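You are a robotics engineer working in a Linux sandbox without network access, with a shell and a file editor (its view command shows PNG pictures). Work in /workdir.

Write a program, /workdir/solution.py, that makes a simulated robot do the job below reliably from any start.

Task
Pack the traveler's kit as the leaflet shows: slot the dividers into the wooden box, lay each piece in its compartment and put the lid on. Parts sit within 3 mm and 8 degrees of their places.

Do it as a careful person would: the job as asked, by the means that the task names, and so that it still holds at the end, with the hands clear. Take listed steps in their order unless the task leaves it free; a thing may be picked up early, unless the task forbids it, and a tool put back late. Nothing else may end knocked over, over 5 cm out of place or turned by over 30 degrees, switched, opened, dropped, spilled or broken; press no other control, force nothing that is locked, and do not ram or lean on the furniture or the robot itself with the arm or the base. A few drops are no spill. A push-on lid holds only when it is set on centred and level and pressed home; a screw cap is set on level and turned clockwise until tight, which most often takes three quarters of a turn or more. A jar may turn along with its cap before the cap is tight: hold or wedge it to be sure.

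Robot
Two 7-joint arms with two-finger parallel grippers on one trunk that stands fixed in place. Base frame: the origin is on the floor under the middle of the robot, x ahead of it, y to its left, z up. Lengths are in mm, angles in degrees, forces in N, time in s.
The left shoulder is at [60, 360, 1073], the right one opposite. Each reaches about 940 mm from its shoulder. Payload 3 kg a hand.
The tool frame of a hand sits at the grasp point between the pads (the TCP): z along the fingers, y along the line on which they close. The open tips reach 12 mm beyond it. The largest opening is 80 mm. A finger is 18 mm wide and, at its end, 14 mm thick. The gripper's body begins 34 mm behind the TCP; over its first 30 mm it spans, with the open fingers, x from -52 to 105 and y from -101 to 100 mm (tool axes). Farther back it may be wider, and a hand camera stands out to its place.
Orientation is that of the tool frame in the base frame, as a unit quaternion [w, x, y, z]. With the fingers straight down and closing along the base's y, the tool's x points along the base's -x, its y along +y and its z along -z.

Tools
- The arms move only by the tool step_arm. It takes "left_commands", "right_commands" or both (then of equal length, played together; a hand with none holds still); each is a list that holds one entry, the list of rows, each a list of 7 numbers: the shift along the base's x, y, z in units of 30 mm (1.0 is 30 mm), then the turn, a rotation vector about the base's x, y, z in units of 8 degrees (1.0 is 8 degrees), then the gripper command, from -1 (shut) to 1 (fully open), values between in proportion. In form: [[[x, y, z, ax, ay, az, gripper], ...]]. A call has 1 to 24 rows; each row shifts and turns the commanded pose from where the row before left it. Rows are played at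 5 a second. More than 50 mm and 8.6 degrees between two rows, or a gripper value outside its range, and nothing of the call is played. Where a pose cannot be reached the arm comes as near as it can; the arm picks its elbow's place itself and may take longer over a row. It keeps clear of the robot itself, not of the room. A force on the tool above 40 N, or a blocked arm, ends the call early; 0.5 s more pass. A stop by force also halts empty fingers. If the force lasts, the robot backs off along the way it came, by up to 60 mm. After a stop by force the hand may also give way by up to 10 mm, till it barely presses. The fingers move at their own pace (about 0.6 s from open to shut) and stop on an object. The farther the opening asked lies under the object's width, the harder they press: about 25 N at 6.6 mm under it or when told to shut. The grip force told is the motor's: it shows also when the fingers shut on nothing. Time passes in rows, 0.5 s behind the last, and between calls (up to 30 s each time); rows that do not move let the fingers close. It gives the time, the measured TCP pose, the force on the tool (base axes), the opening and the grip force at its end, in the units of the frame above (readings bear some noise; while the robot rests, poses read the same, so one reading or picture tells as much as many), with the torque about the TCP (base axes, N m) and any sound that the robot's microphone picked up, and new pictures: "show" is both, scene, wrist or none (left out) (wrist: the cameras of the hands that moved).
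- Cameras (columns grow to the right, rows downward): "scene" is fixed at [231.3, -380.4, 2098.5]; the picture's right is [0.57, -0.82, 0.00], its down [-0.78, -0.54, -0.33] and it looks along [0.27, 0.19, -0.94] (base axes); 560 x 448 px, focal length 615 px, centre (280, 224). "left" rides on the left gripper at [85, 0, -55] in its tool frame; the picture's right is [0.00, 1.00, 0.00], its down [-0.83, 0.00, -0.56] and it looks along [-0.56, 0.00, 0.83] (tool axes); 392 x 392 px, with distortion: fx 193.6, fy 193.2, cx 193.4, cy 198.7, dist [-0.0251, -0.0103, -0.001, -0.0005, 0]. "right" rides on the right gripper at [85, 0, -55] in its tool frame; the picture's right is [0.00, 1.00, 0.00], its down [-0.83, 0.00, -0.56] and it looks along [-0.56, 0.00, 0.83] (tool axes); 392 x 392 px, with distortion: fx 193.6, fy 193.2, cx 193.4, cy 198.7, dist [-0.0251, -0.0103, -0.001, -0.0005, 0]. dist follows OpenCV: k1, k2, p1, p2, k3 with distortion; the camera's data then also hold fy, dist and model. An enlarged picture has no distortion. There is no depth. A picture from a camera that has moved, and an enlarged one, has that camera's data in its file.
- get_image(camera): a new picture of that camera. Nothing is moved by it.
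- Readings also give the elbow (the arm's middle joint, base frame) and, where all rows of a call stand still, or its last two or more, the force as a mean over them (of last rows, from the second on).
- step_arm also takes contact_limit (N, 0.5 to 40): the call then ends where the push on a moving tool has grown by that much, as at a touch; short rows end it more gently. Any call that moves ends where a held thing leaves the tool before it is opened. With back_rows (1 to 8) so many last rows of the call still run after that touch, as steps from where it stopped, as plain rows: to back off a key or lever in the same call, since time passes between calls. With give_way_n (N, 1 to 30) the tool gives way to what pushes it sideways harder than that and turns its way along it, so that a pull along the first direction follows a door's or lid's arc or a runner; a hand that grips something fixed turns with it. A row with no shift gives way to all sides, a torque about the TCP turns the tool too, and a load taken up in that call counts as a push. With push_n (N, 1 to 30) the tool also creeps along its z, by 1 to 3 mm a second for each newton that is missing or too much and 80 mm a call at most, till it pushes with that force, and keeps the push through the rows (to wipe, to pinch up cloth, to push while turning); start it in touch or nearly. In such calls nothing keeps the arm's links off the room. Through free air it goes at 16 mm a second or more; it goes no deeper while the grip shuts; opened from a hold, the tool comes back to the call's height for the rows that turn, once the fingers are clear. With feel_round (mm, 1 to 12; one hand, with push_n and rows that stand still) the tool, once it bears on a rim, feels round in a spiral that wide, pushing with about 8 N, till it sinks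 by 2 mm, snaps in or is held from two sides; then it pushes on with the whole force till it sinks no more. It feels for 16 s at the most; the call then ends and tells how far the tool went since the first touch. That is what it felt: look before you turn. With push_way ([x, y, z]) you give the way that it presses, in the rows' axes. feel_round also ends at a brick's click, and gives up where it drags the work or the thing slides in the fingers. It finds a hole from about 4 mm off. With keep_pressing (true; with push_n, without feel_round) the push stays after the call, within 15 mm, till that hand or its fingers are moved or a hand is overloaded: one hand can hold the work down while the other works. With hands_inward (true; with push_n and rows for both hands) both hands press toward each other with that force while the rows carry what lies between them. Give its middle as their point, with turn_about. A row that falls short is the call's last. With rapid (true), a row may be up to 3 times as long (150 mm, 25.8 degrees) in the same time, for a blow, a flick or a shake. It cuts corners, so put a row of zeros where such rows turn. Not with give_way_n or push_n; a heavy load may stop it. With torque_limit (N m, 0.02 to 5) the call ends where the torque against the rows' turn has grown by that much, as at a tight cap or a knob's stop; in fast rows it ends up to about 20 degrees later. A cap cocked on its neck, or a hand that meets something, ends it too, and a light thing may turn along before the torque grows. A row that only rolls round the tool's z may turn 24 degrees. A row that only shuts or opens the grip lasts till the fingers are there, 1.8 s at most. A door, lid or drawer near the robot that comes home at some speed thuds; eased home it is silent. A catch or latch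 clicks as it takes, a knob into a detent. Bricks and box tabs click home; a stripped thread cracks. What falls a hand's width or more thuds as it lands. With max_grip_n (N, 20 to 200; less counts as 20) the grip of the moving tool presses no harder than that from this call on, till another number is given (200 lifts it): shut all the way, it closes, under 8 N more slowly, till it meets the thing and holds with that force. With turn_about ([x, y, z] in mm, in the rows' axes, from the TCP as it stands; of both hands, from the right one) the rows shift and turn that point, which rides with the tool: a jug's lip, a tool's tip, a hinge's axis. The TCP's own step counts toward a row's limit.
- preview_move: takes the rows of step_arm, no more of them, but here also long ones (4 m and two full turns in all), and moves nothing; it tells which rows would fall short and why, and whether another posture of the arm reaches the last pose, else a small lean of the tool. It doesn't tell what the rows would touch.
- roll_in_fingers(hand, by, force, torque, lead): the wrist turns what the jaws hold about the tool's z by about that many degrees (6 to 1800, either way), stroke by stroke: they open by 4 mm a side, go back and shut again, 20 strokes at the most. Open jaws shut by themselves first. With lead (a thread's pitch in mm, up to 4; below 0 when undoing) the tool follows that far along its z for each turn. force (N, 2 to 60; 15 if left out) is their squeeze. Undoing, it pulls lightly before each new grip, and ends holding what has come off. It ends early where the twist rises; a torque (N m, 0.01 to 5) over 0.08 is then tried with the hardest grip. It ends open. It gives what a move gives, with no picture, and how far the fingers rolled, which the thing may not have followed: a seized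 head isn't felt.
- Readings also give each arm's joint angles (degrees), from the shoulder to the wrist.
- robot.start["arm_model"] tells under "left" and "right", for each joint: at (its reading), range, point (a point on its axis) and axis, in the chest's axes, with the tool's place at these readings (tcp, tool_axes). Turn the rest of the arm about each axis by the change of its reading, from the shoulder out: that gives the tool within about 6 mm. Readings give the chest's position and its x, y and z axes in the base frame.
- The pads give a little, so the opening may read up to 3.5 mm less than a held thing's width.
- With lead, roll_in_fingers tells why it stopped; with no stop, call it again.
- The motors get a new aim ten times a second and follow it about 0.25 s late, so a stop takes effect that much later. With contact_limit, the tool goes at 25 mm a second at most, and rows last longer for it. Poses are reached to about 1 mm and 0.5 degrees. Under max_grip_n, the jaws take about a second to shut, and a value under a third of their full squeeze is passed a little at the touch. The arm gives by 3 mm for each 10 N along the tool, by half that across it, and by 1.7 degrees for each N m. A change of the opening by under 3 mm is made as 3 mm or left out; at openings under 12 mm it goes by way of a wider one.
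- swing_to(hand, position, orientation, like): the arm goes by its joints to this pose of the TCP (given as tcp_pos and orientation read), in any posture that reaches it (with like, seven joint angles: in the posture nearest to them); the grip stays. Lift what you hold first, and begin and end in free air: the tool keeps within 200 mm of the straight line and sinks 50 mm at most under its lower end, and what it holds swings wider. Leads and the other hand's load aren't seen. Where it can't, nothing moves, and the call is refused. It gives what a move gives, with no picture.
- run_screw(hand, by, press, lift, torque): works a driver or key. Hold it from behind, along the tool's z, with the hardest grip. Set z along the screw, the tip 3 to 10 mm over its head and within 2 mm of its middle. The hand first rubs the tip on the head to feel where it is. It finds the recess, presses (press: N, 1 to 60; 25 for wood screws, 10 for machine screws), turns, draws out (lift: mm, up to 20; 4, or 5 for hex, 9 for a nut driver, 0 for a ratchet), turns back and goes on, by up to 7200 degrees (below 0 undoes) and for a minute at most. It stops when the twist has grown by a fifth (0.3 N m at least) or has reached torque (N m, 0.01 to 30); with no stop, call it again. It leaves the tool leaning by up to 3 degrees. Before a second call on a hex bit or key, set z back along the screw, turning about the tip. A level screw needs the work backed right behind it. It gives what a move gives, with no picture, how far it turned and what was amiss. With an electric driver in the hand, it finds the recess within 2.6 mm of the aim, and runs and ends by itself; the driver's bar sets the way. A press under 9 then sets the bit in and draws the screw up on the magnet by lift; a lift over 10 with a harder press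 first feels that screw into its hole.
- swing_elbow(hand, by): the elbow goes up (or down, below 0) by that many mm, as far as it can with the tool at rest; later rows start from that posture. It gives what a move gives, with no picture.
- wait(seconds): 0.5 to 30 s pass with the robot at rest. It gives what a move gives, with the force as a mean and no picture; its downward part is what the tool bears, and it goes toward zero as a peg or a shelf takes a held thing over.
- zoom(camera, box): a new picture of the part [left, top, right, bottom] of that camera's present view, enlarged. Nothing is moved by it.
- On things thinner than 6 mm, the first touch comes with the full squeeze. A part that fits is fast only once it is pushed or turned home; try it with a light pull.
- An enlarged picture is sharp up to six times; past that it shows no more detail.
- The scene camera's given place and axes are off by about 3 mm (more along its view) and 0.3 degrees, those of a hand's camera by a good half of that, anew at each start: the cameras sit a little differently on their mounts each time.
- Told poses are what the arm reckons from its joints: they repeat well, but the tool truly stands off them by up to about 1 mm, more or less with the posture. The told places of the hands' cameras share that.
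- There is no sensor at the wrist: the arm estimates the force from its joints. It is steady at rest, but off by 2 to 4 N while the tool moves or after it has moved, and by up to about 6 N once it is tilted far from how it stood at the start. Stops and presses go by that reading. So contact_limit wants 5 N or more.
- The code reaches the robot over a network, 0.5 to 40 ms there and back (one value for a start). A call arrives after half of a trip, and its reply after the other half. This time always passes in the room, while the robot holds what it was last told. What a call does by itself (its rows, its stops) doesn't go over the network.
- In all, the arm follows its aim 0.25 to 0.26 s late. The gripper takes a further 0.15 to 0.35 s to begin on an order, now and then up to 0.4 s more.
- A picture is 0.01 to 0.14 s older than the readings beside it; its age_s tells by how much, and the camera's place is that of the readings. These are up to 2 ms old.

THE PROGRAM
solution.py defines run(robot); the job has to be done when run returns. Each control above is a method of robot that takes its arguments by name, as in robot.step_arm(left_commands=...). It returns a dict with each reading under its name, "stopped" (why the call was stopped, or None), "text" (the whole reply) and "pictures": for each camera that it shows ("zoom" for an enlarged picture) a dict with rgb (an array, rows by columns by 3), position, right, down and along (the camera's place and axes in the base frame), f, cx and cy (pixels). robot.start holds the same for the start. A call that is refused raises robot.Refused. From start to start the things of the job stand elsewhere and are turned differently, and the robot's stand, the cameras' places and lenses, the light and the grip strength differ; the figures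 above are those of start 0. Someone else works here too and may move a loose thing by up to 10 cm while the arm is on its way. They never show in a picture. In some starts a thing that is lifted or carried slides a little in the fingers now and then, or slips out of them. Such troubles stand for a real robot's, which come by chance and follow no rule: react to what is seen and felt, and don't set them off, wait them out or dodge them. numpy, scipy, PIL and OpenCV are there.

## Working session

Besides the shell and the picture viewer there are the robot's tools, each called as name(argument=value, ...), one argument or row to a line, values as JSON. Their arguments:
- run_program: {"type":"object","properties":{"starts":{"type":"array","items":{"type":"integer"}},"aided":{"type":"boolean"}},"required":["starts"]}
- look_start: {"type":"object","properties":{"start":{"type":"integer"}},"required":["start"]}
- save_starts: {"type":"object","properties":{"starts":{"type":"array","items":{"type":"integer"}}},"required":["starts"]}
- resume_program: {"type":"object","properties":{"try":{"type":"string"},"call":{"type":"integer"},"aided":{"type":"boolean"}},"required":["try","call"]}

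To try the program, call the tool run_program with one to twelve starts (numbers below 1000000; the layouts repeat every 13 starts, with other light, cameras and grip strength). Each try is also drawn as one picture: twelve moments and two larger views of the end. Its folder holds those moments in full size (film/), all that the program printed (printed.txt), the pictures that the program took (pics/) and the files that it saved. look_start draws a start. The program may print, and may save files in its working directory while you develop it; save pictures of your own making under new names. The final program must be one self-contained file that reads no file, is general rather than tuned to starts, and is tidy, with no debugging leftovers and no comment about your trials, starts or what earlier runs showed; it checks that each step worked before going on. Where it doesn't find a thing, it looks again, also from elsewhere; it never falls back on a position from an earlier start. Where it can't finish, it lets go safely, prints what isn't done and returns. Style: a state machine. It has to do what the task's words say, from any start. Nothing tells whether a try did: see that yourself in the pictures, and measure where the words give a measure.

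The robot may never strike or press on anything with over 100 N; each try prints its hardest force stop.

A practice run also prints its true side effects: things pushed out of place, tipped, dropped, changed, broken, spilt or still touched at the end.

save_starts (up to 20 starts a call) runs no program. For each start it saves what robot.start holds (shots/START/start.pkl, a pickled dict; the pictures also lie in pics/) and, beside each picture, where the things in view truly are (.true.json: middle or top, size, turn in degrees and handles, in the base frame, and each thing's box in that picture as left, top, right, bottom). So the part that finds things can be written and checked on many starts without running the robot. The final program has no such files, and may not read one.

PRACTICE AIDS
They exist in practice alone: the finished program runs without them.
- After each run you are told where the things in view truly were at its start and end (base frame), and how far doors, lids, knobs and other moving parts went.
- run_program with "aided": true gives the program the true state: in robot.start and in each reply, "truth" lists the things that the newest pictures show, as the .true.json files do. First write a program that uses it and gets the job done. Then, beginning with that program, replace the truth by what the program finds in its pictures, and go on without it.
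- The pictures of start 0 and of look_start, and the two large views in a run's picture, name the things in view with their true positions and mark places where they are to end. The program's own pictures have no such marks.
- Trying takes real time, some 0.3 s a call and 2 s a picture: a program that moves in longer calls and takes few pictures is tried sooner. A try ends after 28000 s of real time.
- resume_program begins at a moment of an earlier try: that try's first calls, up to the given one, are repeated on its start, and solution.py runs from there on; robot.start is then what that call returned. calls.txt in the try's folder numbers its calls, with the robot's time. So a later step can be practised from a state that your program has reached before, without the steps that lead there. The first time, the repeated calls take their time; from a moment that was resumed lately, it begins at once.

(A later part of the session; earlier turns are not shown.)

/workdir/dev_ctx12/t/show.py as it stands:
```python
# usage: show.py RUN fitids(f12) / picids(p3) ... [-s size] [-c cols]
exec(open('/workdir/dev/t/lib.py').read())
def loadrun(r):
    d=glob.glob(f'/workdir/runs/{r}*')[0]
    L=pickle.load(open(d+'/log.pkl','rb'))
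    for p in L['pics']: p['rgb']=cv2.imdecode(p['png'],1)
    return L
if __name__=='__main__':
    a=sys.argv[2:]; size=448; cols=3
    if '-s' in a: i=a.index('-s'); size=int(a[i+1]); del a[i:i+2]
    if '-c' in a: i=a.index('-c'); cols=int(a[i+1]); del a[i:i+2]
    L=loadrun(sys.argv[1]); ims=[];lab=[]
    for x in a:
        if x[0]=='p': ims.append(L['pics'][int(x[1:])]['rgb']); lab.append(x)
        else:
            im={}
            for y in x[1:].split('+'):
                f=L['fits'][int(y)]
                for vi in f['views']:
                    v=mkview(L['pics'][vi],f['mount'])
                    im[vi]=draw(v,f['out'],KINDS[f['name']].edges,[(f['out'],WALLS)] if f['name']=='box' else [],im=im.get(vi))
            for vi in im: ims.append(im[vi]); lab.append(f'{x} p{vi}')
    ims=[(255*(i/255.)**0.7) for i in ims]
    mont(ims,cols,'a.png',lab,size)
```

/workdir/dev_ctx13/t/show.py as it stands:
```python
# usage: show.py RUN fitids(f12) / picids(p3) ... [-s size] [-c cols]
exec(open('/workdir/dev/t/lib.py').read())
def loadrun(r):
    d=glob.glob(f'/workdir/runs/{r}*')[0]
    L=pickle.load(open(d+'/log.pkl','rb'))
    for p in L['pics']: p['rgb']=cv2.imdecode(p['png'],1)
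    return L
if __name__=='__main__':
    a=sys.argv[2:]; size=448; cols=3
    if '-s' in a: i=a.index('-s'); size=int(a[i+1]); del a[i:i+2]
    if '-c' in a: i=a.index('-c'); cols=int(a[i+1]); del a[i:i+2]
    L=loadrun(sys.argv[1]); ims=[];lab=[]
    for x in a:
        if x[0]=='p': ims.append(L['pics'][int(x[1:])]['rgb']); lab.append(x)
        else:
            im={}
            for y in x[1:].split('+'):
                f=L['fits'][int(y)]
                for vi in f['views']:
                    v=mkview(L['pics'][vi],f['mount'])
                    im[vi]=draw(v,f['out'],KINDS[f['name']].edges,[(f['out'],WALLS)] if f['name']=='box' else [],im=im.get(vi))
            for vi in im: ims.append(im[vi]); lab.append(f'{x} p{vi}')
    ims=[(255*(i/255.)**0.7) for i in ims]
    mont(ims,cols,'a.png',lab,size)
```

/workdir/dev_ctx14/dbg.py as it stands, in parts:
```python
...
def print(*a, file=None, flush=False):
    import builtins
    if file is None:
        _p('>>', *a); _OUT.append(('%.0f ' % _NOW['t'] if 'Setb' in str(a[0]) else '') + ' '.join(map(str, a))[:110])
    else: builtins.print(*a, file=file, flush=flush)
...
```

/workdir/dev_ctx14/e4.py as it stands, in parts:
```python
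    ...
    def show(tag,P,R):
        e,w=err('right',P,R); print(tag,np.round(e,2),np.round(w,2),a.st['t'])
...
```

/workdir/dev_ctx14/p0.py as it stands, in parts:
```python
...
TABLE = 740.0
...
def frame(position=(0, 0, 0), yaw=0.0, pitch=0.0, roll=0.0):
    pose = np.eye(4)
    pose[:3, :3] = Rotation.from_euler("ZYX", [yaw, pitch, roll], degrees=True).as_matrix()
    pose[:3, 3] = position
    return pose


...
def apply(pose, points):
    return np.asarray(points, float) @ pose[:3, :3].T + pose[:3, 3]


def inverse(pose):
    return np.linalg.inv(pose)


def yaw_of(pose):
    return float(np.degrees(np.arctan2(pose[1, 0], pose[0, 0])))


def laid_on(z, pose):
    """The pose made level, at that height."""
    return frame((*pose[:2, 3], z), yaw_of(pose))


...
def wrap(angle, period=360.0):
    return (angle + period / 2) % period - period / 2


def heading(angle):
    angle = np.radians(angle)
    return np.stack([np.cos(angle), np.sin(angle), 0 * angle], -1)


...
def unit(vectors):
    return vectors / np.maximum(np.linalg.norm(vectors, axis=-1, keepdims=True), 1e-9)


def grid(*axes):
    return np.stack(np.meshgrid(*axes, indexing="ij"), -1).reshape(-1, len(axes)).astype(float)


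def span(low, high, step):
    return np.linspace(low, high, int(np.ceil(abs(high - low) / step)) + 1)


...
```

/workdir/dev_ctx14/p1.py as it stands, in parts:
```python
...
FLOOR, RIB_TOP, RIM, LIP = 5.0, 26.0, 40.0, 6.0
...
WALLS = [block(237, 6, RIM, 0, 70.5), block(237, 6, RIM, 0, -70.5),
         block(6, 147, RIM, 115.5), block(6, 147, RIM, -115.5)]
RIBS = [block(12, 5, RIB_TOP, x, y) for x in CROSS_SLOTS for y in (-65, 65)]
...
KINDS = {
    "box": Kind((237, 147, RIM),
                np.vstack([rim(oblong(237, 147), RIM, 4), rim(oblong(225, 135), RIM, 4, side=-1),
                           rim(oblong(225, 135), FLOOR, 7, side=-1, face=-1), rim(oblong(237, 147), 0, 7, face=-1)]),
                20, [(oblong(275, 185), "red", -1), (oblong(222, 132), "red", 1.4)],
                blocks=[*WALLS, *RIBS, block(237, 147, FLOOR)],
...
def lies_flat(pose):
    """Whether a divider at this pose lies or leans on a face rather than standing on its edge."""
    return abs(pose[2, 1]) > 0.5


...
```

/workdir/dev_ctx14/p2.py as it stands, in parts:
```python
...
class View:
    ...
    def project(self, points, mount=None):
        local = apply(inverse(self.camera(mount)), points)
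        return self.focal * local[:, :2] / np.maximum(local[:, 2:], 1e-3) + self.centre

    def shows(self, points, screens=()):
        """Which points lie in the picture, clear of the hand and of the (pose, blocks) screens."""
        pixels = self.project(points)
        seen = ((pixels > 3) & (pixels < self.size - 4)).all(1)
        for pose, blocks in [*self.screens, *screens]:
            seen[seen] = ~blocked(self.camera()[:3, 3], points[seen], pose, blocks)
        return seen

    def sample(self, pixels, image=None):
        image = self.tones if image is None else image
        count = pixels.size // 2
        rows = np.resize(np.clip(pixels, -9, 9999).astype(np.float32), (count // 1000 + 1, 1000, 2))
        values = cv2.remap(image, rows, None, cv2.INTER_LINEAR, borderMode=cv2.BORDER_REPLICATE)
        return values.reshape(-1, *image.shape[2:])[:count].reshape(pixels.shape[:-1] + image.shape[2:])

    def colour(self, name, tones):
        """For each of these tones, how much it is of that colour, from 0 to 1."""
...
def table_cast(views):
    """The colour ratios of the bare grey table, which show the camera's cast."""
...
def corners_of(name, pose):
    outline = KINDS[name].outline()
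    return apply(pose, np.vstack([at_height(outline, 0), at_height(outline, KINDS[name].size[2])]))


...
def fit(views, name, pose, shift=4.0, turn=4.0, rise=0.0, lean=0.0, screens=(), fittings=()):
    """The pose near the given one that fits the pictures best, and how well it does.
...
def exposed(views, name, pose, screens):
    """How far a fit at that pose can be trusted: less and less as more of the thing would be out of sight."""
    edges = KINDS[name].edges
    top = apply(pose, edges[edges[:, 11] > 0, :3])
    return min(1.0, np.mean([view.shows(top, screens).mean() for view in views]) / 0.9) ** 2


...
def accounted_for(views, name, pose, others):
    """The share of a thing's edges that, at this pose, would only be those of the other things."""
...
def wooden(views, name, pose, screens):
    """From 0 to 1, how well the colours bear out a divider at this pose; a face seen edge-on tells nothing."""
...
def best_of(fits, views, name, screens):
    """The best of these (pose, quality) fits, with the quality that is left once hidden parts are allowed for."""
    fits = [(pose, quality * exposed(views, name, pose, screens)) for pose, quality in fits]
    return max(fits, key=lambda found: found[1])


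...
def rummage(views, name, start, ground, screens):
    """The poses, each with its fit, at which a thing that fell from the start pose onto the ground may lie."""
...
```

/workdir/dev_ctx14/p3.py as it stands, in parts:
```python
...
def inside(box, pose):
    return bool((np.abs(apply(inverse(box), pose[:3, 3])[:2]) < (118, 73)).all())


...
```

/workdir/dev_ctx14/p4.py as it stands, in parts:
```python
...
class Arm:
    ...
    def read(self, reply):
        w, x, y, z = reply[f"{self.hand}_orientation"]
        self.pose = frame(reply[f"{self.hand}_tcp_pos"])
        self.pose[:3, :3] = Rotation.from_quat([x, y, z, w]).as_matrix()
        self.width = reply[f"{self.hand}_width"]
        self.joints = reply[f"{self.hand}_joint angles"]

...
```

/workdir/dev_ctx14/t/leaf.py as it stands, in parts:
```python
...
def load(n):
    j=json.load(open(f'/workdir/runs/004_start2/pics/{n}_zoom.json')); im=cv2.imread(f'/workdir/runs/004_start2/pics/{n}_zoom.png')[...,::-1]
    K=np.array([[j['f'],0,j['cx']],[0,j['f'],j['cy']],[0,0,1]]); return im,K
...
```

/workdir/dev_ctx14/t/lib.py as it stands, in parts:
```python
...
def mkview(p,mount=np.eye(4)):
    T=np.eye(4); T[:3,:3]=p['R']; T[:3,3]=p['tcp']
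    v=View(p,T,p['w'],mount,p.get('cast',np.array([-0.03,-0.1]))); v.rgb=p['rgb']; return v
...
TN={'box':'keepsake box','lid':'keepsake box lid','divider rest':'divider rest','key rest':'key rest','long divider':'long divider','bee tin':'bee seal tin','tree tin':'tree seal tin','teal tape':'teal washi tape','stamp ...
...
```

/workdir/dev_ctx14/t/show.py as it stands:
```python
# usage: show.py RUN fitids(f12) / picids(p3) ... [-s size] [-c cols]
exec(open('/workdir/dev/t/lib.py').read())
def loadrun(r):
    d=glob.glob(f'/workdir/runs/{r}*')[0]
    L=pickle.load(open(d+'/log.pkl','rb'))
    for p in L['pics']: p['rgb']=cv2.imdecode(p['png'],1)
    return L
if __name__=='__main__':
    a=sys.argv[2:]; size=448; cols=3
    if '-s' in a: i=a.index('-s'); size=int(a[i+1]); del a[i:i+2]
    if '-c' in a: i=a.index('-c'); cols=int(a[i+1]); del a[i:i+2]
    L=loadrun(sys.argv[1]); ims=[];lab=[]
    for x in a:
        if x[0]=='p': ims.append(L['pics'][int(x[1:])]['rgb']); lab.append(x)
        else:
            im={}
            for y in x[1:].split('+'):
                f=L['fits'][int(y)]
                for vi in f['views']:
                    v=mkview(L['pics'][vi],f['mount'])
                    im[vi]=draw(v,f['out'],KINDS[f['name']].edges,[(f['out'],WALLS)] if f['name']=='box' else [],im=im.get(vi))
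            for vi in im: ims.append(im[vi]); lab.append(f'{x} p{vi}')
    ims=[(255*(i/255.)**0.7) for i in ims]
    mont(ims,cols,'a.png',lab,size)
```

View /workdir/view/a.png

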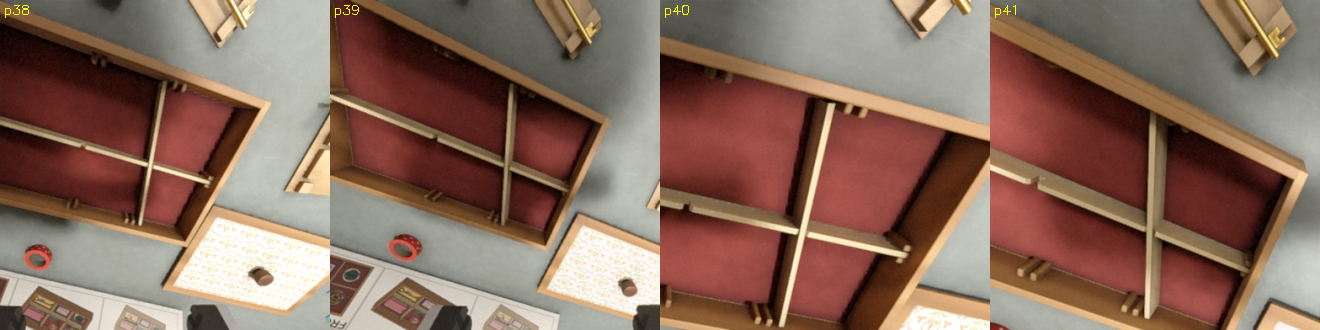

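```bash
cd /workdir && cat > dev/t/rumset.py <<'EOF'
# collects the logged searches for fallen dividers into dev/t/rumset.pkl
exec(open('/workdir/dev/t/show.py').read().split("\nif __name__")[0])
TN.update({'first short divider':'short divider','second short divider':'short divider'})
out=[]
for d in sorted(glob.glob('/workdir/runs/0[3-9]*')):
    if not glob.glob(d+'/log.pkl'): continue
    r=d.split('/')[-1]; L=pickle.load(open(d+'/log.pkl','rb'))
    R=[f for f in L.get('rum',[]) if 'divider' in f['name'] and 'poses' in f and 'screens' in f]
    if not R: continue
    L=loadrun(r); cast=table_cast([mkview(p) for p in L['pics'][:3]]); seen=[]
    for i,f in enumerate(R):
        if i and R[i-1]['views'][-1]+1==f['views'][0] and R[i-1]['name']==f['name']: continue
        nxt=R[i+1] if i+1<len(R) and R[i+1]['views'][0]==f['views'][-1]+1 and R[i+1]['name']==f['name'] else None
        T=[t for t in L['pics'][f['views'][-1]]['truth'] or [] if t['name']==TN[f['name']] and 'size' in t]
        if not T: continue
        key=(f['name'],np.array([t['centre'] for t in T]).mean(0))
        if any(k[0]==key[0] and np.linalg.norm(k[1]-key[1])<3 for k in seen): continue
        seen.append(key)
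        pics=[{k:v for k,v in dict(L['pics'][v],cast=cast).items() if k not in('rgb','truth')} for v in f['views']+(nxt['views'] if nxt else [])]
        out.append(dict(run=r[:3]+'/'+r.split('start')[1],name=f['name'],pics=pics,mount=f['mount'],start=f['start'],poses=f['poses'],ground=f['ground'],screens=f['screens'],truth=T))
pickle.dump(out,open('/workdir/dev/t/rumset.pkl','wb')); print(len(out),sum(len(c['pics'])==4 for c in out)); print(out[-1]['truth'])
EOF
OMP_NUM_THREADS=1 python3 dev/t/rumset.py; sed -n 85,175p dev/p1.py
```

```text
79 18
[{'name': 'short divider', 'centre': [740.0, -147.0, 756.0], 'size': [134.0, 3.0, 22.0], 'yaw': -172.0, 'tilt': 0, 'foot_top_z': [745.0, 767.0]}, {'name': 'short divider', 'centre': [739.0, -78.0, 756.0], 'size': [134.0, 3.0, 22.0], 'yaw': -179.0, 'tilt': 0, 'foot_top_z': [745.0, 767.0]}]
    return Kind((40, 40, 16), edges, 14, [(disc(50), colour, -1.3), (disc(32), colour, 1)], turn=0, round=True)


def divider(length, notches=()):
    patches = [(oblong(length + 14, 20), "wood", -1), (oblong(length, 5), "wood", 1)]
    return Kind((length, 3, 22), prism(oblong(length, 3), 22, 1.5), 22, patches,
                marks=[grid(span(x - 5, x + 5, 0.4), [0], [22]) for x in notches])


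def key():
    bow = disc(1) * [15.4, 18] + [30.1, 0]
    hole = disc(1)[::-1] * [9.2, 12.2] + [30.1, 0]
    shaft, bit = rim(oblong(49, 3.9, -13.4), 2.2, 1.2), rim(oblong(6.8, 5.8, -31.1, -4.9), 4, 1)
    edges = np.vstack([shaft[shaft[:, 6] < 0.5], bit[bit[:, 7] < 0.5], rim(bow, 2.2, 1), rim(hole, 2.2, 1)])
    patches = [(oblong(92, 30), "wood", -1), (oblong(76, 5), "wood", 1), (bow, "wood", 1), (hole, "wood", -1)]
    return Kind((76, 18, 4.5), edges, 2.2, patches, turn=360, golden=True,
                blocks=[block(76, 5, 4.5), block(16, 19, 4, 30.1), block(8, 7, 4.5, -31, -5)])


FLOOR, RIB_TOP, RIM, LIP = 5.0, 26.0, 40.0, 6.0
CROSS_SLOTS = (-45.0, 24.0)
WALLS = [block(237, 6, RIM, 0, 70.5), block(237, 6, RIM, 0, -70.5),
         block(6, 147, RIM, 115.5), block(6, 147, RIM, -115.5)]
RIBS = [block(12, 5, RIB_TOP, x, y) for x in CROSS_SLOTS for y in (-65, 65)]
RIBS += [block(5, 12, RIB_TOP, x) for x in (-110, 110)]
KNOB, KNOB_TOP = 22.0, 32.0

KINDS = {
    "box": Kind((237, 147, RIM),
                np.vstack([rim(oblong(237, 147), RIM, 4), rim(oblong(225, 135), RIM, 4, side=-1),
                           rim(oblong(225, 135), FLOOR, 7, side=-1, face=-1), rim(oblong(237, 147), 0, 7, face=-1)]),
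                20, [(oblong(275, 185), "red", -1), (oblong(222, 132), "red", 1.4)],
                blocks=[*WALLS, *RIBS, block(237, 147, FLOOR)],
                marks=[grid(span(x - 8, x + 8, 0.5), [y], [RIB_TOP]) for x in CROSS_SLOTS for y in (-64.5, 64.5)]),
    "lid": Kind((237, 147, 11), np.vstack([rim(oblong(237, 147), 11, 4), rim(oblong(214, 124), 11, 4)]),
                11, [(oblong(262, 172), "wood", -0.5), (oblong(237, 147), "wood", 1), (oblong(214, 124), "wood", -0.5),
                     (oblong(214, 124), "white", 0.5)],
                blocks=[block(237, 147, 11), block(KNOB, KNOB, KNOB_TOP)]),
    "divider rest": Kind((110, 100, 12),
                         np.vstack([rim(oblong(110, 100), 4, 3), rim(oblong(12, 100, -40), 12, 3),
                                    rim(oblong(12, 100, 40), 12, 3)]),
                         8, [(oblong(140, 130), "wood", -1), (oblong(110, 100), "wood", 1.2)],
                         blocks=[block(110, 100, 4), block(12, 100, 12, -40), block(12, 100, 12, 40)]),
    "key rest": Kind((70, 32, 11),
                     np.vstack([rim(oblong(70, 32), 3, 2), rim(oblong(8, 31, -27), 11, 2),
                                rim(oblong(8, 31, 27), 11, 2)]),
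                     7, [(oblong(92, 52), "wood", -1), (oblong(70, 32), "wood", 1)],
                     blocks=[block(70, 32, 3), block(8, 32, 11, -27), block(8, 32, 11, 27)]),
    "long divider": divider(224, CROSS_SLOTS),
    "first short divider": divider(134),
    "second short divider": divider(134),
    "bee tin": tin("wood"),
    "tree tin": tin("green"),
    "teal tape": tape("teal"),
    "stamp box": flat_piece((46, 33, 15.7), "blue", [rim(oblong(19.1, 25.1, x), 16, 2) for x in (-10.6, 10.6)],
                            [(oblong(39, 24), "blue", -0.3)]),
    "pink tickets": flat_piece((63.6, 31.6, 16), "pink", marks=[grid([x], span(-8, 8, 0.4), [16]) for x in (-24, -23)]),
    "manila tags": flat_piece((70, 35, 14.7), "yellow", marks=[grid([-27], span(-7, 7, 0.4), [15])]),
    "red tape": tape("red"),
    "key": key(),
}

PLACES = {  # in the box's frame, in the leaflet's order
    "long divider": frame((0, 0, FLOOR)),
    "first short divider": frame((CROSS_SLOTS[0], 0, FLOOR), 90),
    "second short divider": frame((CROSS_SLOTS[1], 0, FLOOR), 90),
    "bee tin": frame((-79.5, 34.5, FLOOR)),
    "tree tin": frame((-79.5, -34.5, FLOOR)),
    "teal tape": frame((-10.5, 34.5, FLOOR)),
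    "stamp box": frame((-10.5, -34.5, FLOOR)),
    "pink tickets": frame((69, 34.5, FLOOR)),
    "manila tags": frame((69, -34.5, FLOOR)),
    "red tape": frame((-10.5, 34.5, FLOOR + 15)),
    "key": frame((69, -34.5, FLOOR + 14.7)),
    "lid": frame((0, 0, RIM - LIP)),
}
DIVIDERS = list(PLACES)[:3]
PIECES = list(PLACES)[3:-1]
NOTCHES = {name: [(x, 17) for x in CROSS_SLOTS] if name == "long divider" else [(0, 5)] for name in DIVIDERS}
LIES_ON = {"red tape": "teal tape", "key": "manila tags"}



def lies_flat(pose):
    """Whether a divider at this pose lies or leans on a face rather than standing on its edge."""
    return abs(pose[2, 1]) > 0.5


def upper_face(pose):
    """The middle of a flat divider's upper face, in its own frame and with z pointing out of it."""
    return frame((0, 1.5 * np.sign(pose[2, 1]), 11), roll=-90 * np.sign(pose[2, 1]))
```

```bash
cd /workdir && cat > dev/t/rum2.py <<'EOF'
# benchmark of the search for a fallen divider: rum2.py [cases] [variant file]
exec(open('/workdir/dev/t/lib.py').read())
import multiprocessing as mp
C=pickle.load(open('/workdir/dev/t/rumset.pkl','rb'))
def views_of(c): return [mkview(dict(p,rgb=cv2.imdecode(p['png'],1)),c['mount']) for p in c['pics']]
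def error(c,p):
    n=c['name']; m=apply(p,(0,0,11)); t=min(c['truth'],key=lambda t:np.linalg.norm(m-t['centre']))
    d=m-t['centre']; h=heading(t['yaw']); tilt=np.degrees(np.arccos(p[2,2]))
    return np.array([d@h,np.cross(h,d)[2],d[2],wrap(yaw_of(p)-t['yaw'],180),tilt-t['tilt']]),t
def good(e): return abs(e[0])<7 and abs(e[1])<3 and abs(e[2])<3 and abs(e[3])<3 and abs(e[4])<8
def solve(c,vs,start):
    n=c['name']; others={k:p for k,p in c['poses'].items() if k!=n}; S=c['screens']
    tries=rummage(vs,n,start,c['ground'].astype(np.float32),S)
    return best_of([(p,(q-accounted_for(vs,n,p,others))*wooden(vs,n,p,S)) for p,q in tries],vs,n,S)
def passes(c,vs):
    r=[solve(c,vs[:2],c['start'])]
    if len(vs)==4: r.append(solve(c,vs[2:],laid_on(TABLE,r[0][0])))
    return r
if len(sys.argv)>2: exec(open(sys.argv[2]).read())
def job(i):
    c=C[i]; t0=time.process_time(); R=passes(c,views_of(c)); s=f"{i:2} {c['run']} {c['name'][:4]}"; G=[]
    for p,q in R:
        e,t=error(c,p); G.append(good(e)); s+=f" | q{q:.2f} {e.round().astype(int)}{'' if G[-1] else ' X'}"
    return s+f" tilt {t['tilt']} z{t['centre'][2]:.0f}",G,time.process_time()-t0,[q for p,q in R]
if __name__=='__main__':
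    with mp.Pool(2) as P: R=P.map(job,eval(sys.argv[1]) or range(len(C)),1)
    for r in R:
        if not all(r[1]) or min(r[3])<0.5: print(r[0])
    print('first ok',sum(r[1][0] for r in R),'/',len(R),'second ok',sum(r[1][1] for r in R if len(r[1])>1),'/',sum(len(r[1])>1 for r in R),'cpu',round(np.mean([r[2] for r in R]),1))
EOF
time OMP_NUM_THREADS=1 python3 dev/t/rum2.py None
```

```text
 5 042/133 seco | q0.09 [-23  94  15   2 -81] X tilt 102 z744
 6 042/134 long | q0.63 [-88   2 -16   0  11] X tilt 11 z777
 7 042/134 long | q0.58 [-85  -1 -14   1  -2] X tilt 11 z776
 8 042/135 seco | q0.12 [ -27 -191  -10  -54   77] X tilt 0 z756
12 044/132 firs | q0.46 [19 15 -3  1 -4] X tilt 8 z755
22 046/131 long | q0.78 [  3  -3  -3   0 -68] X tilt 127 z748
23 046/131 long | q0.74 [ -3 -11   8   0 -62] X tilt 180 z751
24 046/131 long | q0.64 [   0    0   -1    1 -180] X tilt 180 z751
25 046/131 long | q0.64 [  -1    5    2    0 -150] X tilt 180 z751
26 046/131 long | q0.60 [ -1   6   2  -1 -34] X tilt 180 z751
29 046/132 seco | q0.42 [251 -65 -23 -71  55] X tilt 0 z756
37 046/137 seco | q0.30 [661  52  -5 -85  98] X tilt 0 z755
38 046/137 long | q0.07 [653 -28   1 -87   3] X tilt 0 z755
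39 048/131 long | q0.84 [ 2  0  0  2 11] X tilt 90 z753
40 048/131 firs | q0.18 [11 -2 13  0 -6] X tilt 8 z755
42 048/137 long | q0.86 [  0   1  -2   0 -11] X tilt 102 z744
43 048/137 long | q0.20 [-47  41 753  31 -40] X tilt 90 z1
46 049/131 seco | q0.88 [ 0  0  3  0 10] X tilt 90 z741
57 054/180 long | q0.58 [-1  0 -6 -1  2] X tilt 0 z751
58 061/144 seco | q0.65 [ 0  0 -1  1 12] X tilt 0 z763
59 061/213 long | q0.64 [-7  0 -6  0  5] X tilt 0 z756
64 063/213 seco | q0.40 [-18   6 -15  13  -5] X | q0.78 [6 3 4 0 0] X tilt 5 z772
65 063/308 long | q0.52 [12  7  2  0 99] X | q0.78 [ 0 -1 -1  0 -1] tilt 10 z774
66 063/308 long | q0.56 [ 20  -4 -12   1  -3] X | q0.79 [16  3  3  0 -1] X tilt 10 z774
67 063/309 long | q0.65 [ 2  1  6  0 -1] X | q0.70 [-3  1  0  0 -1] tilt 10 z774
68 063/309 firs | q0.87 [11  0  0  1  0] X | q0.80 [29  0  0  1  0] X tilt 0 z756
69 063/309 seco | q0.70 [-6  0  4  1  5] X | q0.84 [ 0 -1  0  0 11] X tilt 0 z767
70 063/310 long | q0.56 [  3  -6 -10   1  -3] X | q0.79 [ 0  0  1  0 -1] tilt 10 z774
71 063/310 firs | q0.56 [-17   1   0   2   0] X | q0.91 [-6  0  0  0 -1] tilt 1 z756
73 063/310 seco | q0.67 [1 2 7 2 6] X | q0.56 [  7   6 -14   0   0] X tilt 0 z767
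74 063/311 long | q0.56 [ -6   8 -22   1  47] X | q0.83 [-1  0  0  1 -1] tilt 10 z774
75 063/311 firs | q0.63 [ 9 -1 -2  3  0] X | q0.62 [-1 -1  8  4 20] X tilt 2 z756
76 063/312 long | q0.60 [ 10  -3 -14  -1   3] X | q0.99 [1 0 0 0 0] tilt 0 z756
77 063/312 firs | q0.57 [-18   1   1   2   0] X | q0.63 [-7 -1  1  0  6] X tilt 0 z756
78 063/312 seco | q0.57 [-15   1   0   2   1] X | q0.51 [ -1   3  12  -5 166] X tilt 0 z756
first ok 44 / 79 second ok 10 / 18 cpu 11.7
real	7m58.408s
user	14m47.285s
sys	0m40.841s
```

```bash
cd /workdir && cat > dev/t/rumv1.py <<'EOF'
def stray_wood(view, others):
    """For each pixel: 1 for wood that is none of the other things, -1 for no wood, 0 where it can't be told."""
    camera, pixels = view.camera(), grid(*map(np.arange, view.size[::-1]))[:, ::-1]
    rays = np.column_stack([(pixels - view.centre) / view.focal, np.ones(len(pixels))]) @ camera[:3, :3].T
    ground = camera[:3, 3] + rays * (camera[2, 3] - TABLE) / np.maximum(-rays[:, 2:], 0.05)
    things = [(pose, WALLS + RIBS if name == "box" else KINDS[name].blocks) for name, pose in others.items()]
    bare = cv2.erode(np.uint8(view.shows(ground, things)).reshape(view.size[::-1]), np.ones((3, 3)))
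    return np.float32(bare * (2 * view.colour("wood", view.tones) - 1))


def covered(views, maps, length, poses):
    """For dividers at these poses, how much stray wood they would account for."""
    spots = grid(np.linspace(-0.48, 0.48, 20) * length, [0], (2.5, 8, 14, 19.5, 22))
    points = spots @ poses[:, :3, :3].transpose(0, 2, 1) + poses[:, None, :3, 3]
    total = 0
    for view, image in zip(views, maps):
        sight = np.abs(unit(points - view.camera()[:3, 3]) @ poses[:, :3, :3])
        areas = np.where(spots[:, 2] < 22, 5.5 * sight[..., 1], 3 * sight[..., 2])
        total += (areas * view.sample(view.project(points.reshape(-1, 3)), image).reshape(areas.shape)).mean(1)
    return total


def posed(start, values):
    poses = np.tile(np.eye(4), (len(values), 1, 1))
    poses[:, :3, :3] = Rotation.from_euler("ZYX", values[:, 3:], degrees=True).as_matrix()
    poses[:, :3, 3] = values[:, :3] - 11 * poses[:, :3, 2]
    return start @ poses


def wood_spots(views, maps, length, start, seeds=4):
    low, high = np.array([[-60, -90, 2, -60, -22, -90], [60, 90, 50, 60, 22, 90]])
    for seed in range(seeds):
        random = np.random.default_rng(seed)
        trials = random.uniform(low, high, (6000, 6))
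        for blur in np.geomspace(8, 0.7, 12):
            smooth = [cv2.GaussianBlur(np.maximum(m, -min(1, 1.5 / blur)), (0, 0), blur) for m in maps]
            best = trials[np.argsort(-covered(views, smooth, length, posed(start, trials)))[:50]]
            a, b = random.integers(50, size=(2, 1500))
            spread = random.normal(size=(1500, 6)) * blur * (1, 0.3, 0.3, 0.3, 0.3, 1) + 0.5 * (best[a] - best[b])
            trials = np.clip(np.vstack([best, np.tile(best, (30, 1)) + spread]), low, high)
        yield posed(start, best[:1])[0]


def solve(c, vs, start):
    n = c['name']; others = {k: p for k, p in c['poses'].items() if k != n}; S = c['screens']; L = KINDS[n].size[0]
    maps = [stray_wood(v, others) for v in vs]
    P = np.array(list(wood_spots(vs, maps, L, start))); s = covered(vs, maps, L, P)
    return P[s.argmax()], s.max()
def passes(c, vs):
    r = [solve(c, vs[:2], c['start'])]
    if len(vs) == 4: r.append(solve(c, vs, c['start']))
    return r
def good(e): return abs(e[0])<8 and abs(e[1])<4 and abs(e[2])<4 and abs(e[3])<4 and min(abs(e[4]),abs(e[4]+2*(TT[0]-90)))<15
TT=[0]; _e=error
def error(c,p):
    e,t=_e(c,p); TT[0]=t['tilt']; return e,t
EOF
time OMP_NUM_THREADS=1 python3 dev/t/rum2.py None dev/t/rumv1.py
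```

```text
 0 042/130 long | q0.03 [ 35 -70   6  53  15] X tilt 4 z758
 1 042/131 long | q4.48 [ 61   0  -2 -10 -27] X tilt 101 z744
 2 042/131 long | q4.39 [ 61  -1   1 -10 -14] X tilt 90 z741
 3 042/132 firs | q6.16 [ 5  1 -8  1 -6] X tilt 92 z750
 4 042/132 firs | q6.07 [ 5  1 -8  1 -7] X tilt 91 z750
 5 042/133 seco | q3.91 [ -5  14  -2  37 -12] X tilt 102 z744
 6 042/134 long | q0.23 [-86 -89 -31  63  11] X tilt 11 z777
 7 042/134 long | q1.77 [-45   7 -31   0  29] X tilt 11 z776
 8 042/135 seco | q0.01 [-22  40   1  51 -82] X tilt 90 z741
 9 044/131 long | q1.33 [-20 -91  -4  60  58] X tilt 0 z763
10 044/131 firs | q5.98 [-50 -53  -1 -13  47] X tilt 0 z755
11 044/132 long | q4.19 [  3   2  -8  -1 -77] X tilt 136 z759
12 044/132 firs | q6.64 [ -9 -49 -13  -1  80] X tilt 0 z755
13 044/133 long | q6.60 [ 8  2 -9  1 -4] X tilt 88 z773
14 044/133 long | q6.66 [  7   2 -11   0 -10] X tilt 88 z773
15 044/133 long | q6.64 [ 15   4 -20   1  -5] X tilt 88 z773
16 044/134 long | q0.08 [ 13 -88   5  60  34] X tilt 0 z755
17 044/134 firs | q7.33 [ 6  2 -6  0 -5] X tilt 88 z748
18 044/134 seco | q6.35 [ 5  1 -7  1  4] X tilt 86 z749
20 044/135 firs | q2.53 [ 20 -90   8   1  36] X tilt 9 z762
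22 046/131 long | q4.25 [ 35   2  -6  11 -48] X tilt 127 z748
23 046/131 long | q4.20 [  17    1   -9    8 -159] X tilt 180 z751
24 046/131 long | q3.85 [   0    4   -9   -1 -126] X tilt 180 z751
25 046/131 long | q4.13 [   1    4   -9    0 -125] X tilt 180 z751
26 046/131 long | q4.07 [   0    5   -9   -1 -125] X tilt 180 z751
27 046/132 long | q0.67 [-33 -87 -19 -53  76] X tilt 5 z761
29 046/132 seco | q7.54 [255 -69 -14 -70  83] X tilt 0 z756
31 046/133 long | q3.69 [-12   1  -1   0  11] X tilt 0 z756
32 046/133 firs | q6.80 [-48 -50   0  -9  43] X tilt 8 z755
33 046/133 seco | q7.74 [-37 -74 -20   2  69] X tilt 10 z762
34 046/136 long | q3.29 [ 14 -72   9  55   0] X tilt 90 z753
35 046/136 firs | q4.35 [ 56 -90  18  34  87] X tilt 0 z751
36 046/136 seco | q8.60 [ 36 -60 -11   5   0] X tilt 90 z753
37 046/137 seco | q3.58 [583 -11 -13  36  90] X tilt 0 z755
38 046/137 long | q3.91 [584 -47 -13  35  90] X tilt 0 z755
39 048/131 long | q3.81 [ 21  -1 -11   7  -9] X tilt 90 z753
40 048/131 firs | q0.23 [  8 -18  35  63  27] X tilt 0 z755
41 048/137 long | q4.35 [ 36 -89  32   2  63] X tilt 0 z755
43 048/137 long | q8.51 [-39  40 741  22 -16] X tilt 90 z1
44 049/131 long | q1.34 [-17 -91  -2  60  60] X tilt 0 z763
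45 049/131 firs | q6.04 [-53 -52  15 -12  67] X tilt 0 z755
46 049/131 seco | q7.23 [18  0  1  5 -8] X tilt 90 z741
47 049/138 long | q4.23 [ 13   2 -14   2   0] X tilt 90 z756
48 049/138 firs | q7.88 [ 30 -55 -12   1  73] X tilt 0 z755
49 049/138 firs | q6.07 [ 43 -52  -2   0  48] X tilt 0 z755
50 049/138 seco | q8.30 [ 18 -29   1   0  -3] X tilt 90 z741
51 049/139 long | q3.24 [-1  6 -8  3 -6] X tilt 84 z750
52 049/139 firs | q6.20 [ 77 -50  -8   7  40] X tilt 0 z755
53 049/139 seco | q8.22 [ 48 -65 -21  14  83] X tilt 0 z763
54 049/141 long | q3.99 [ -3 -91  26  -2  44] X tilt 0 z755
55 049/141 firs | q7.95 [ 29 -30 -13   0  83] X tilt 0 z755
56 049/141 seco | q8.40 [ 11 -41 -21   6  87] X tilt 0 z763
57 054/180 long | q2.84 [ 1  0 -6  0 13] X tilt 0 z751
58 061/144 seco | q6.70 [ 19 -74   9   1  72] X tilt 0 z763
59 061/213 long | q2.63 [15  1 -6  0  8] X tilt 0 z756
61 063/213 long | q2.77 [14  0 -4  0  3] X | q5.37 [14  1 -5  0  3] X tilt 9 z774
62 063/213 firs | q3.98 [  3   2  -8   0 -14] X | q5.16 [ -1   6 -25   0 -80] X tilt 104 z767
63 063/213 firs | q4.60 [  2   2 -11  -2   0] X | q6.98 [  0   3 -10   0  -2] X tilt 90 z765
64 063/213 seco | q1.77 [-3  0 -2  0  7] | q3.39 [-3  1 -4 -1  0] X tilt 5 z772
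65 063/308 long | q4.40 [ 0 -3 -7  0  5] X | q8.97 [-2 -1 -2 -1  6] tilt 10 z774
66 063/308 long | q3.70 [-10  -2  -7   1   2] X | q7.92 [-1  0  0 -1  6] tilt 10 z774
68 063/309 firs | q2.36 [ 0  0 -4  1  6] X | q5.12 [ 0  0 -2  1  6] tilt 0 z756
69 063/309 seco | q2.29 [ 5  2 -4  0  9] | q5.10 [ 6  1 -4  0  9] X tilt 0 z767
70 063/310 long | q3.64 [ 0 -1 -5 -1 11] X | q7.65 [ 0  0 -1  0  7] tilt 10 z774
71 063/310 firs | q2.62 [-1  0 -4 -1 16] X | q5.18 [-1  0 -3 -1 13] tilt 1 z756
72 063/310 seco | q8.44 [ 13 -31 -13  -1  90] X | q15.80 [ 16 -46 -13  14  90] X tilt 0 z755
73 063/310 seco | q2.52 [ 5  0 -4  0 17] X | q5.05 [-1  1 -5  0  8] X tilt 0 z767
75 063/311 firs | q2.62 [ 7 -2 -2  1 24] X | q5.01 [ 1 -1  1  1  1] tilt 2 z756
76 063/312 long | q4.20 [ 2  0 -1 -1 15] X | q7.60 [ 4  0 -1 -1 13] tilt 0 z756
77 063/312 firs | q2.26 [ 0  0 -6  0  5] X | q5.07 [ 1  0 -2  0  6] tilt 0 z756
78 063/312 seco | q2.35 [ 1  1 -3  0 16] X | q4.63 [ 1  1 -1  0  9] tilt 0 z756
first ok 10 / 79 second ok 11 / 18 cpu 3.2
real	2m9.491s
user	4m1.970s
sys	0m8.943s
```

```bash
cd /workdir && cat > dev/t/rumv2.py <<'EOF'
def in_walls(name, pose, box):
    """Whether a divider at this pose would reach into a wall or the floor of the box."""
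    half = KINDS[name].size[0] / 2 - 3
    points = apply(inverse(box) @ pose, grid(span(-half, half, 1), [0], [3, 19]))
    out = (np.abs(points[:, :2]) - (115.5, 70.5)).max(1)
    return bool((points[:, 2] < np.select([out < -1.5, out < 1.5], [FLOOR - 1, RIM - 1], -3)).any())

def scored(c, vs, tries):
    n=c['name']; others={k:p for k,p in c['poses'].items() if k!=n}; S=c['screens']
    return [(p,(q-accounted_for(vs,n,p,others))*wooden(vs,n,p,S)*exposed(vs,n,p,S)*(1-0.3*in_walls(n,p,others['box']))) for p,q in tries]

def settle(vs, n, pose, S):
    for ranges in ((14, 4), 4, 7, (5, 15)), (4, 2, 3, (2, 6)):
        pose, quality = fit(vs, n, pose, *ranges, S)
    return pose, quality

def distinct(tries, count):
    chosen = []
    for pose, _ in sorted(tries, key=lambda found: -found[1]):
        if len(chosen) < count and all(np.abs(corners_of('long divider', pose) - corners_of('long divider', other)).max() > 6 for other in chosen):
            chosen.append(pose)
    return chosen

def solve(c,vs,start,more=()):
    n=c['name']; S=c['screens']; L=KINDS[n].size[0]; ground=c['ground'].astype(np.float32)
    tries=scored(c,vs,rummage(vs,n,start,ground,S))
    old=max(tries,key=lambda t:t[1])
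    box=c['poses']['box']; extra=[]
    if inside(box,start):
        for y,yaw in grid((-24,-12,0,12,24),(-24,-12,0,12,24)):
            extra.append(fit(vs,n,laid_on(TABLE+FLOOR,start@frame((0,y,0),yaw)),(20,7),7,2,0,S))
    tries+=scored(c,vs,extra)
    mid=max(tries,key=lambda t:t[1])
    tries+=scored(c,vs,[settle(vs,n,p,S) for p in distinct([t for t in tries if not lies_flat(t[0])],6)])
    return old,mid,max(tries,key=lambda t:t[1]),tries
def passes(c,vs):
    *r,tries=solve(c,vs[:2],c['start'])
    if len(vs)==4:
        n,S=c['name'],c['screens']
        again=[(fit_flat if lies_flat(p) else settle)(vs,n,p,S) for p in distinct(tries,10)]
        r.append(max(scored(c,vs,again),key=lambda t:t[1]))
        again=[(fit_flat if lies_flat(p) else settle)(vs[2:],n,p,S) for p in distinct(tries,10)]
        r.append(max(scored(c,vs[2:],again),key=lambda t:t[1]))
    return r
EOF
sed -i "s/    print('first ok'.*/    print('ok',[f\"{sum(r[1][k] for r in R if len(r[1])>k)}\/{sum(len(r[1])>k for r in R)}\" for k in range(max(len(r[1]) for r in R))],'cpu',round(np.mean([r[2] for r in R]),1))/" dev/t/rum2.py
time OMP_NUM_THREADS=1 python3 dev/t/rum2.py 'range(57,79)' dev/t/rumv2.py | sed 's/  */ /g; s/\[ /[/g'
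```

```text
57 054/180 long | q0.51 [7 0 -3 -1 0] | q0.53 [-14 1 3 1 0] X | q0.53 [-14 1 3 1 0] X tilt 0 z751
58 061/144 seco | q0.65 [0 0 -1 1 12] X | q0.65 [0 0 -1 1 12] X | q0.98 [0 0 -1 0 0] tilt 0 z763
59 061/213 long | q0.59 [2 -5 19 0 2] X | q0.62 [-4 1 -1 2 0] | q0.62 [-4 1 -1 2 0] tilt 0 z756
62 063/213 firs | q0.64 [0 0 1 0 1] | q0.64 [0 0 1 0 1] | q0.64 [0 0 1 0 1] | q0.59 [0 0 0 0 1] | q0.49 [0 0 0 0 1] tilt 104 z767
64 063/213 seco | q0.38 [-7 9 9 14 17] X | q0.65 [-5 -3 -12 -1 -5] X | q0.65 [-5 -3 -12 -1 -5] X | q0.58 [-2 1 -9 2 0] X | q0.92 [-1 0 -1 0 0] tilt 5 z772
65 063/308 long | q0.52 [12 7 2 0 99] X | q0.52 [12 7 2 0 99] X | q0.52 [12 7 2 0 99] X | q0.45 [31 -2 -8 0 5] X | q0.79 [15 -1 -3 0 0] X tilt 10 z774
66 063/308 long | q0.43 [-3 6 2 -5 1] X | q0.49 [-1 -6 -16 2 -10] X | q0.60 [1 -2 -2 0 5] | q0.83 [0 0 0 0 0] | q0.94 [0 0 0 0 0] tilt 10 z774
67 063/309 long | q0.65 [2 1 6 0 -1] X | q0.65 [2 1 6 0 -1] X | q0.68 [-2 0 6 0 3] X | q0.72 [14 0 1 0 1] X | q0.96 [-1 0 0 0 0] tilt 10 z774
68 063/309 firs | q0.66 [-3 6 23 6 24] X | q0.87 [1 0 0 1 0] | q0.87 [1 0 0 1 0] | q0.91 [1 0 0 1 0] | q0.95 [2 0 0 1 0] tilt 0 z756
69 063/309 seco | q0.70 [-6 0 4 1 5] X | q0.70 [-6 0 4 1 5] X | q0.70 [-6 0 4 1 5] X | q0.93 [0 1 0 0 0] | q0.97 [0 1 0 0 0] tilt 0 z767
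70 063/310 long | q0.48 [25 -5 -12 1 -5] X | q0.48 [25 -5 -12 1 -5] X | q0.58 [-1 -1 1 0 5] | q0.58 [0 -1 1 0 5] | q0.96 [0 0 1 0 0] tilt 10 z774
71 063/310 firs | q0.43 [3 3 15 4 4] X | q0.53 [-1 3 0 0 -1] X | q0.77 [3 0 8 0 6] X | q0.89 [0 0 0 0 0] | q0.95 [0 0 0 0 0] tilt 1 z756
73 063/310 seco | q0.67 [1 2 7 2 6] X | q0.67 [1 2 7 2 6] X | q0.67 [1 2 7 2 6] X | q0.90 [0 0 0 0 0] | q0.93 [0 0 0 0 0] tilt 0 z767
74 063/311 long | q0.41 [16 2 -2 -1 -8] X | q0.51 [0 3 -17 2 -10] X | q0.60 [-2 1 0 0 3] | q0.61 [-2 1 0 1 4] | q0.93 [-1 0 0 1 0] tilt 10 z774
75 063/311 firs | q0.62 [5 4 15 3 8] X | q0.63 [6 3 1 4 -2] X | q0.84 [2 0 1 1 1] | q0.89 [2 0 0 1 1] | q0.95 [0 0 0 1 1] tilt 2 z756
76 063/312 long | q0.57 [14 -1 11 -2 4] X | q0.63 [2 2 0 1 0] | q0.63 [2 2 0 1 0] | q0.93 [1 0 0 0 1] | q0.99 [1 0 0 0 0] tilt 0 z756
77 063/312 firs | q0.55 [-1 7 24 6 25] X | q0.87 [0 0 0 0 0] | q0.87 [0 0 0 0 0] | q0.74 [1 0 1 0 0] | q0.97 [0 0 1 0 0] tilt 0 z756
78 063/312 seco | q0.46 [4 5 16 4 6] X | q0.87 [-1 1 1 0 0] | q0.87 [-1 1 1 0 0] | q0.92 [1 1 1 0 0] | q0.97 [1 1 1 0 0] tilt 0 z756
ok ['6/22', '10/22', '15/22', '15/18', '17/18'] cpu 19.9
real	3m49.370s
user	7m5.796s
sys	0m12.942s
```

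```bash
cd /workdir && cat > dev/t/rumv3.py <<'EOF'
exec(open('/workdir/dev/t/rumv2.py').read())
def settle2(vs,n,p,S):
    for ranges in ((16, 6), 4, 8, (6, 25)), (4, 2, 3, (2, 10)):
        p, q = fit(vs, n, p, *ranges, S)
    return p,q
def passes(c,vs):
    n=c['name']; S=c['screens']; ground=c['ground'].astype(np.float32); start=c['start']; w=vs[:2]; z=vs[2:]
    base=scored(c,w,rummage(w,n,start,ground,S))
    extra=scored(c,w,[fit(w,n,laid_on(TABLE+FLOOR,start@frame((0,y,0),yaw)),(20,9),9,2,0,S) for y,yaw in grid((-16,0,16),(-16,0,16))])
    r=[]
    for tries,st in (base,settle),(base,settle2),(base+extra,settle),(base+extra,settle2):
        for count in 10,3:
            tries=scored(c,z,[(fit_flat if lies_flat(p) else st)(z,n,p,S) for p in distinct(tries,count)])
        r.append(max(tries,key=lambda t:t[1]))
    return r
EOF
time OMP_NUM_THREADS=1 python3 dev/t/rum2.py 'range(61,79)' dev/t/rumv3.py | sed 's/  */ /g; s/\[ /[/g'
```

```text
62 063/213 firs | q0.49 [0 0 0 0 1] | q0.49 [0 0 0 0 1] | q0.49 [0 0 0 0 1] | q0.49 [0 0 0 0 1] tilt 104 z767
64 063/213 seco | q0.57 [0 3 5 7 12] X | q0.60 [4 8 14 8 14] X | q0.91 [1 0 -1 0 0] | q0.60 [4 8 14 8 14] X tilt 5 z772
65 063/308 long | q0.79 [15 -1 -3 0 0] X | q0.58 [8 8 9 0 88] X | q0.79 [15 -1 -3 0 0] X | q0.58 [8 8 9 0 88] X tilt 10 z774
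67 063/309 long | q0.96 [-1 0 0 0 0] | q0.58 [-7 -1 4 0 3] X | q0.96 [-1 0 0 0 0] | q0.58 [-7 -1 4 0 3] X tilt 10 z774
70 063/310 long | q0.86 [0 -3 1 0 7] X | q0.96 [0 0 1 0 0] | q0.86 [0 -3 1 0 7] X | q0.96 [0 0 1 0 0] tilt 10 z774
72 063/310 seco | q0.52 [-12 -13 10 0 89] X | q0.97 [0 0 0 0 0] | q0.52 [-12 -13 10 0 89] X | q0.97 [0 0 0 0 0] tilt 0 z755
77 063/312 firs | q0.97 [0 0 1 0 0] | q0.68 [-3 0 1 0 0] | q0.59 [6 4 11 4 11] X | q0.97 [0 0 1 0 0] tilt 0 z756
ok ['14/18', '15/18', '14/18', '15/18'] cpu 24.4
real	3m50.712s
user	7m3.688s
sys	0m15.933s
```

```bash
cd /workdir && cat > dev/t/rumv4.py <<'EOF'
exec(open('/workdir/dev/t/rumv2.py').read())
def st(vs,n,p,S):
    return (fit_flat if lies_flat(p) else settle)(vs,n,p,S)
def passes(c,vs):
    n=c['name']; S=c['screens']; ground=c['ground'].astype(np.float32); start=c['start']; w=vs[:2]; z=vs[2:]
    base=scored(c,w,rummage(w,n,start,ground,S))
    extra=scored(c,w,[fit(w,n,laid_on(TABLE+FLOOR,start@frame((0,y,0),yaw)),(20,9),9,2,0,S) for y,yaw in grid((-16,0,16),(-16,0,16))])
    r=[]
    for tries in base,base+extra:
        for views in w,z:
            new=scored(c,views,[st(views,n,p,S) for p in distinct(tries,12)])
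            for along in (12,-12,0):
                if max(q for p,q in new)>0.9: break
                new+=scored(c,views,[st(views,n,p@frame((along,0,0)),S) for p in distinct(new,4)])
            tries=new+tries*(views is w)
            r.append(max(tries,key=lambda t:t[1]))
    return r
EOF
time OMP_NUM_THREADS=1 python3 dev/t/rum2.py 'range(61,79)' dev/t/rumv4.py | sed 's/  */ /g; s/\[ /[/g'
```

```text
62 063/213 firs | q0.71 [0 1 1 0 2] | q0.49 [0 0 0 0 1] | q0.71 [0 1 1 0 2] | q0.49 [0 0 0 0 1] tilt 104 z767
65 063/308 long | q0.52 [12 7 2 0 99] X | q0.97 [0 -1 -1 0 160] X | q0.52 [12 7 2 0 99] X | q0.79 [15 -1 -3 0 0] X tilt 10 z774
67 063/309 long | q0.68 [12 -1 4 0 3] X | q0.96 [-1 0 0 0 0] | q0.68 [12 -1 4 0 3] X | q0.96 [-1 0 0 0 0] tilt 10 z774
68 063/309 firs | q0.77 [4 0 7 1 6] X | q0.95 [2 0 0 1 0] | q0.87 [1 0 0 1 0] | q0.95 [1 0 0 1 0] tilt 0 z756
69 063/309 seco | q0.70 [-6 0 4 1 5] X | q0.97 [0 1 0 0 0] | q0.70 [-6 0 4 1 5] X | q0.97 [0 1 0 0 0] tilt 0 z767
71 063/310 firs | q0.77 [3 0 8 0 6] X | q0.95 [0 0 0 0 0] | q0.77 [3 0 8 0 6] X | q0.95 [0 0 0 0 0] tilt 1 z756
73 063/310 seco | q0.70 [3 -1 5 -1 12] X | q0.93 [0 0 0 0 0] | q0.70 [3 -1 5 -1 12] X | q0.93 [0 0 0 0 0] tilt 0 z767
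77 063/312 firs | q0.71 [3 2 7 0 2] X | q0.97 [0 0 1 0 0] | q0.85 [0 0 0 0 0] | q0.97 [0 0 1 0 0] tilt 0 z756
78 063/312 seco | q0.78 [5 1 9 0 7] X | q0.97 [1 1 1 0 0] | q0.78 [5 1 9 0 7] X | q0.97 [1 1 1 0 0] tilt 0 z756
ok ['10/18', '17/18', '12/18', '17/18'] cpu 29.9
real	4m42.834s
user	8m41.424s
sys	0m17.788s
```

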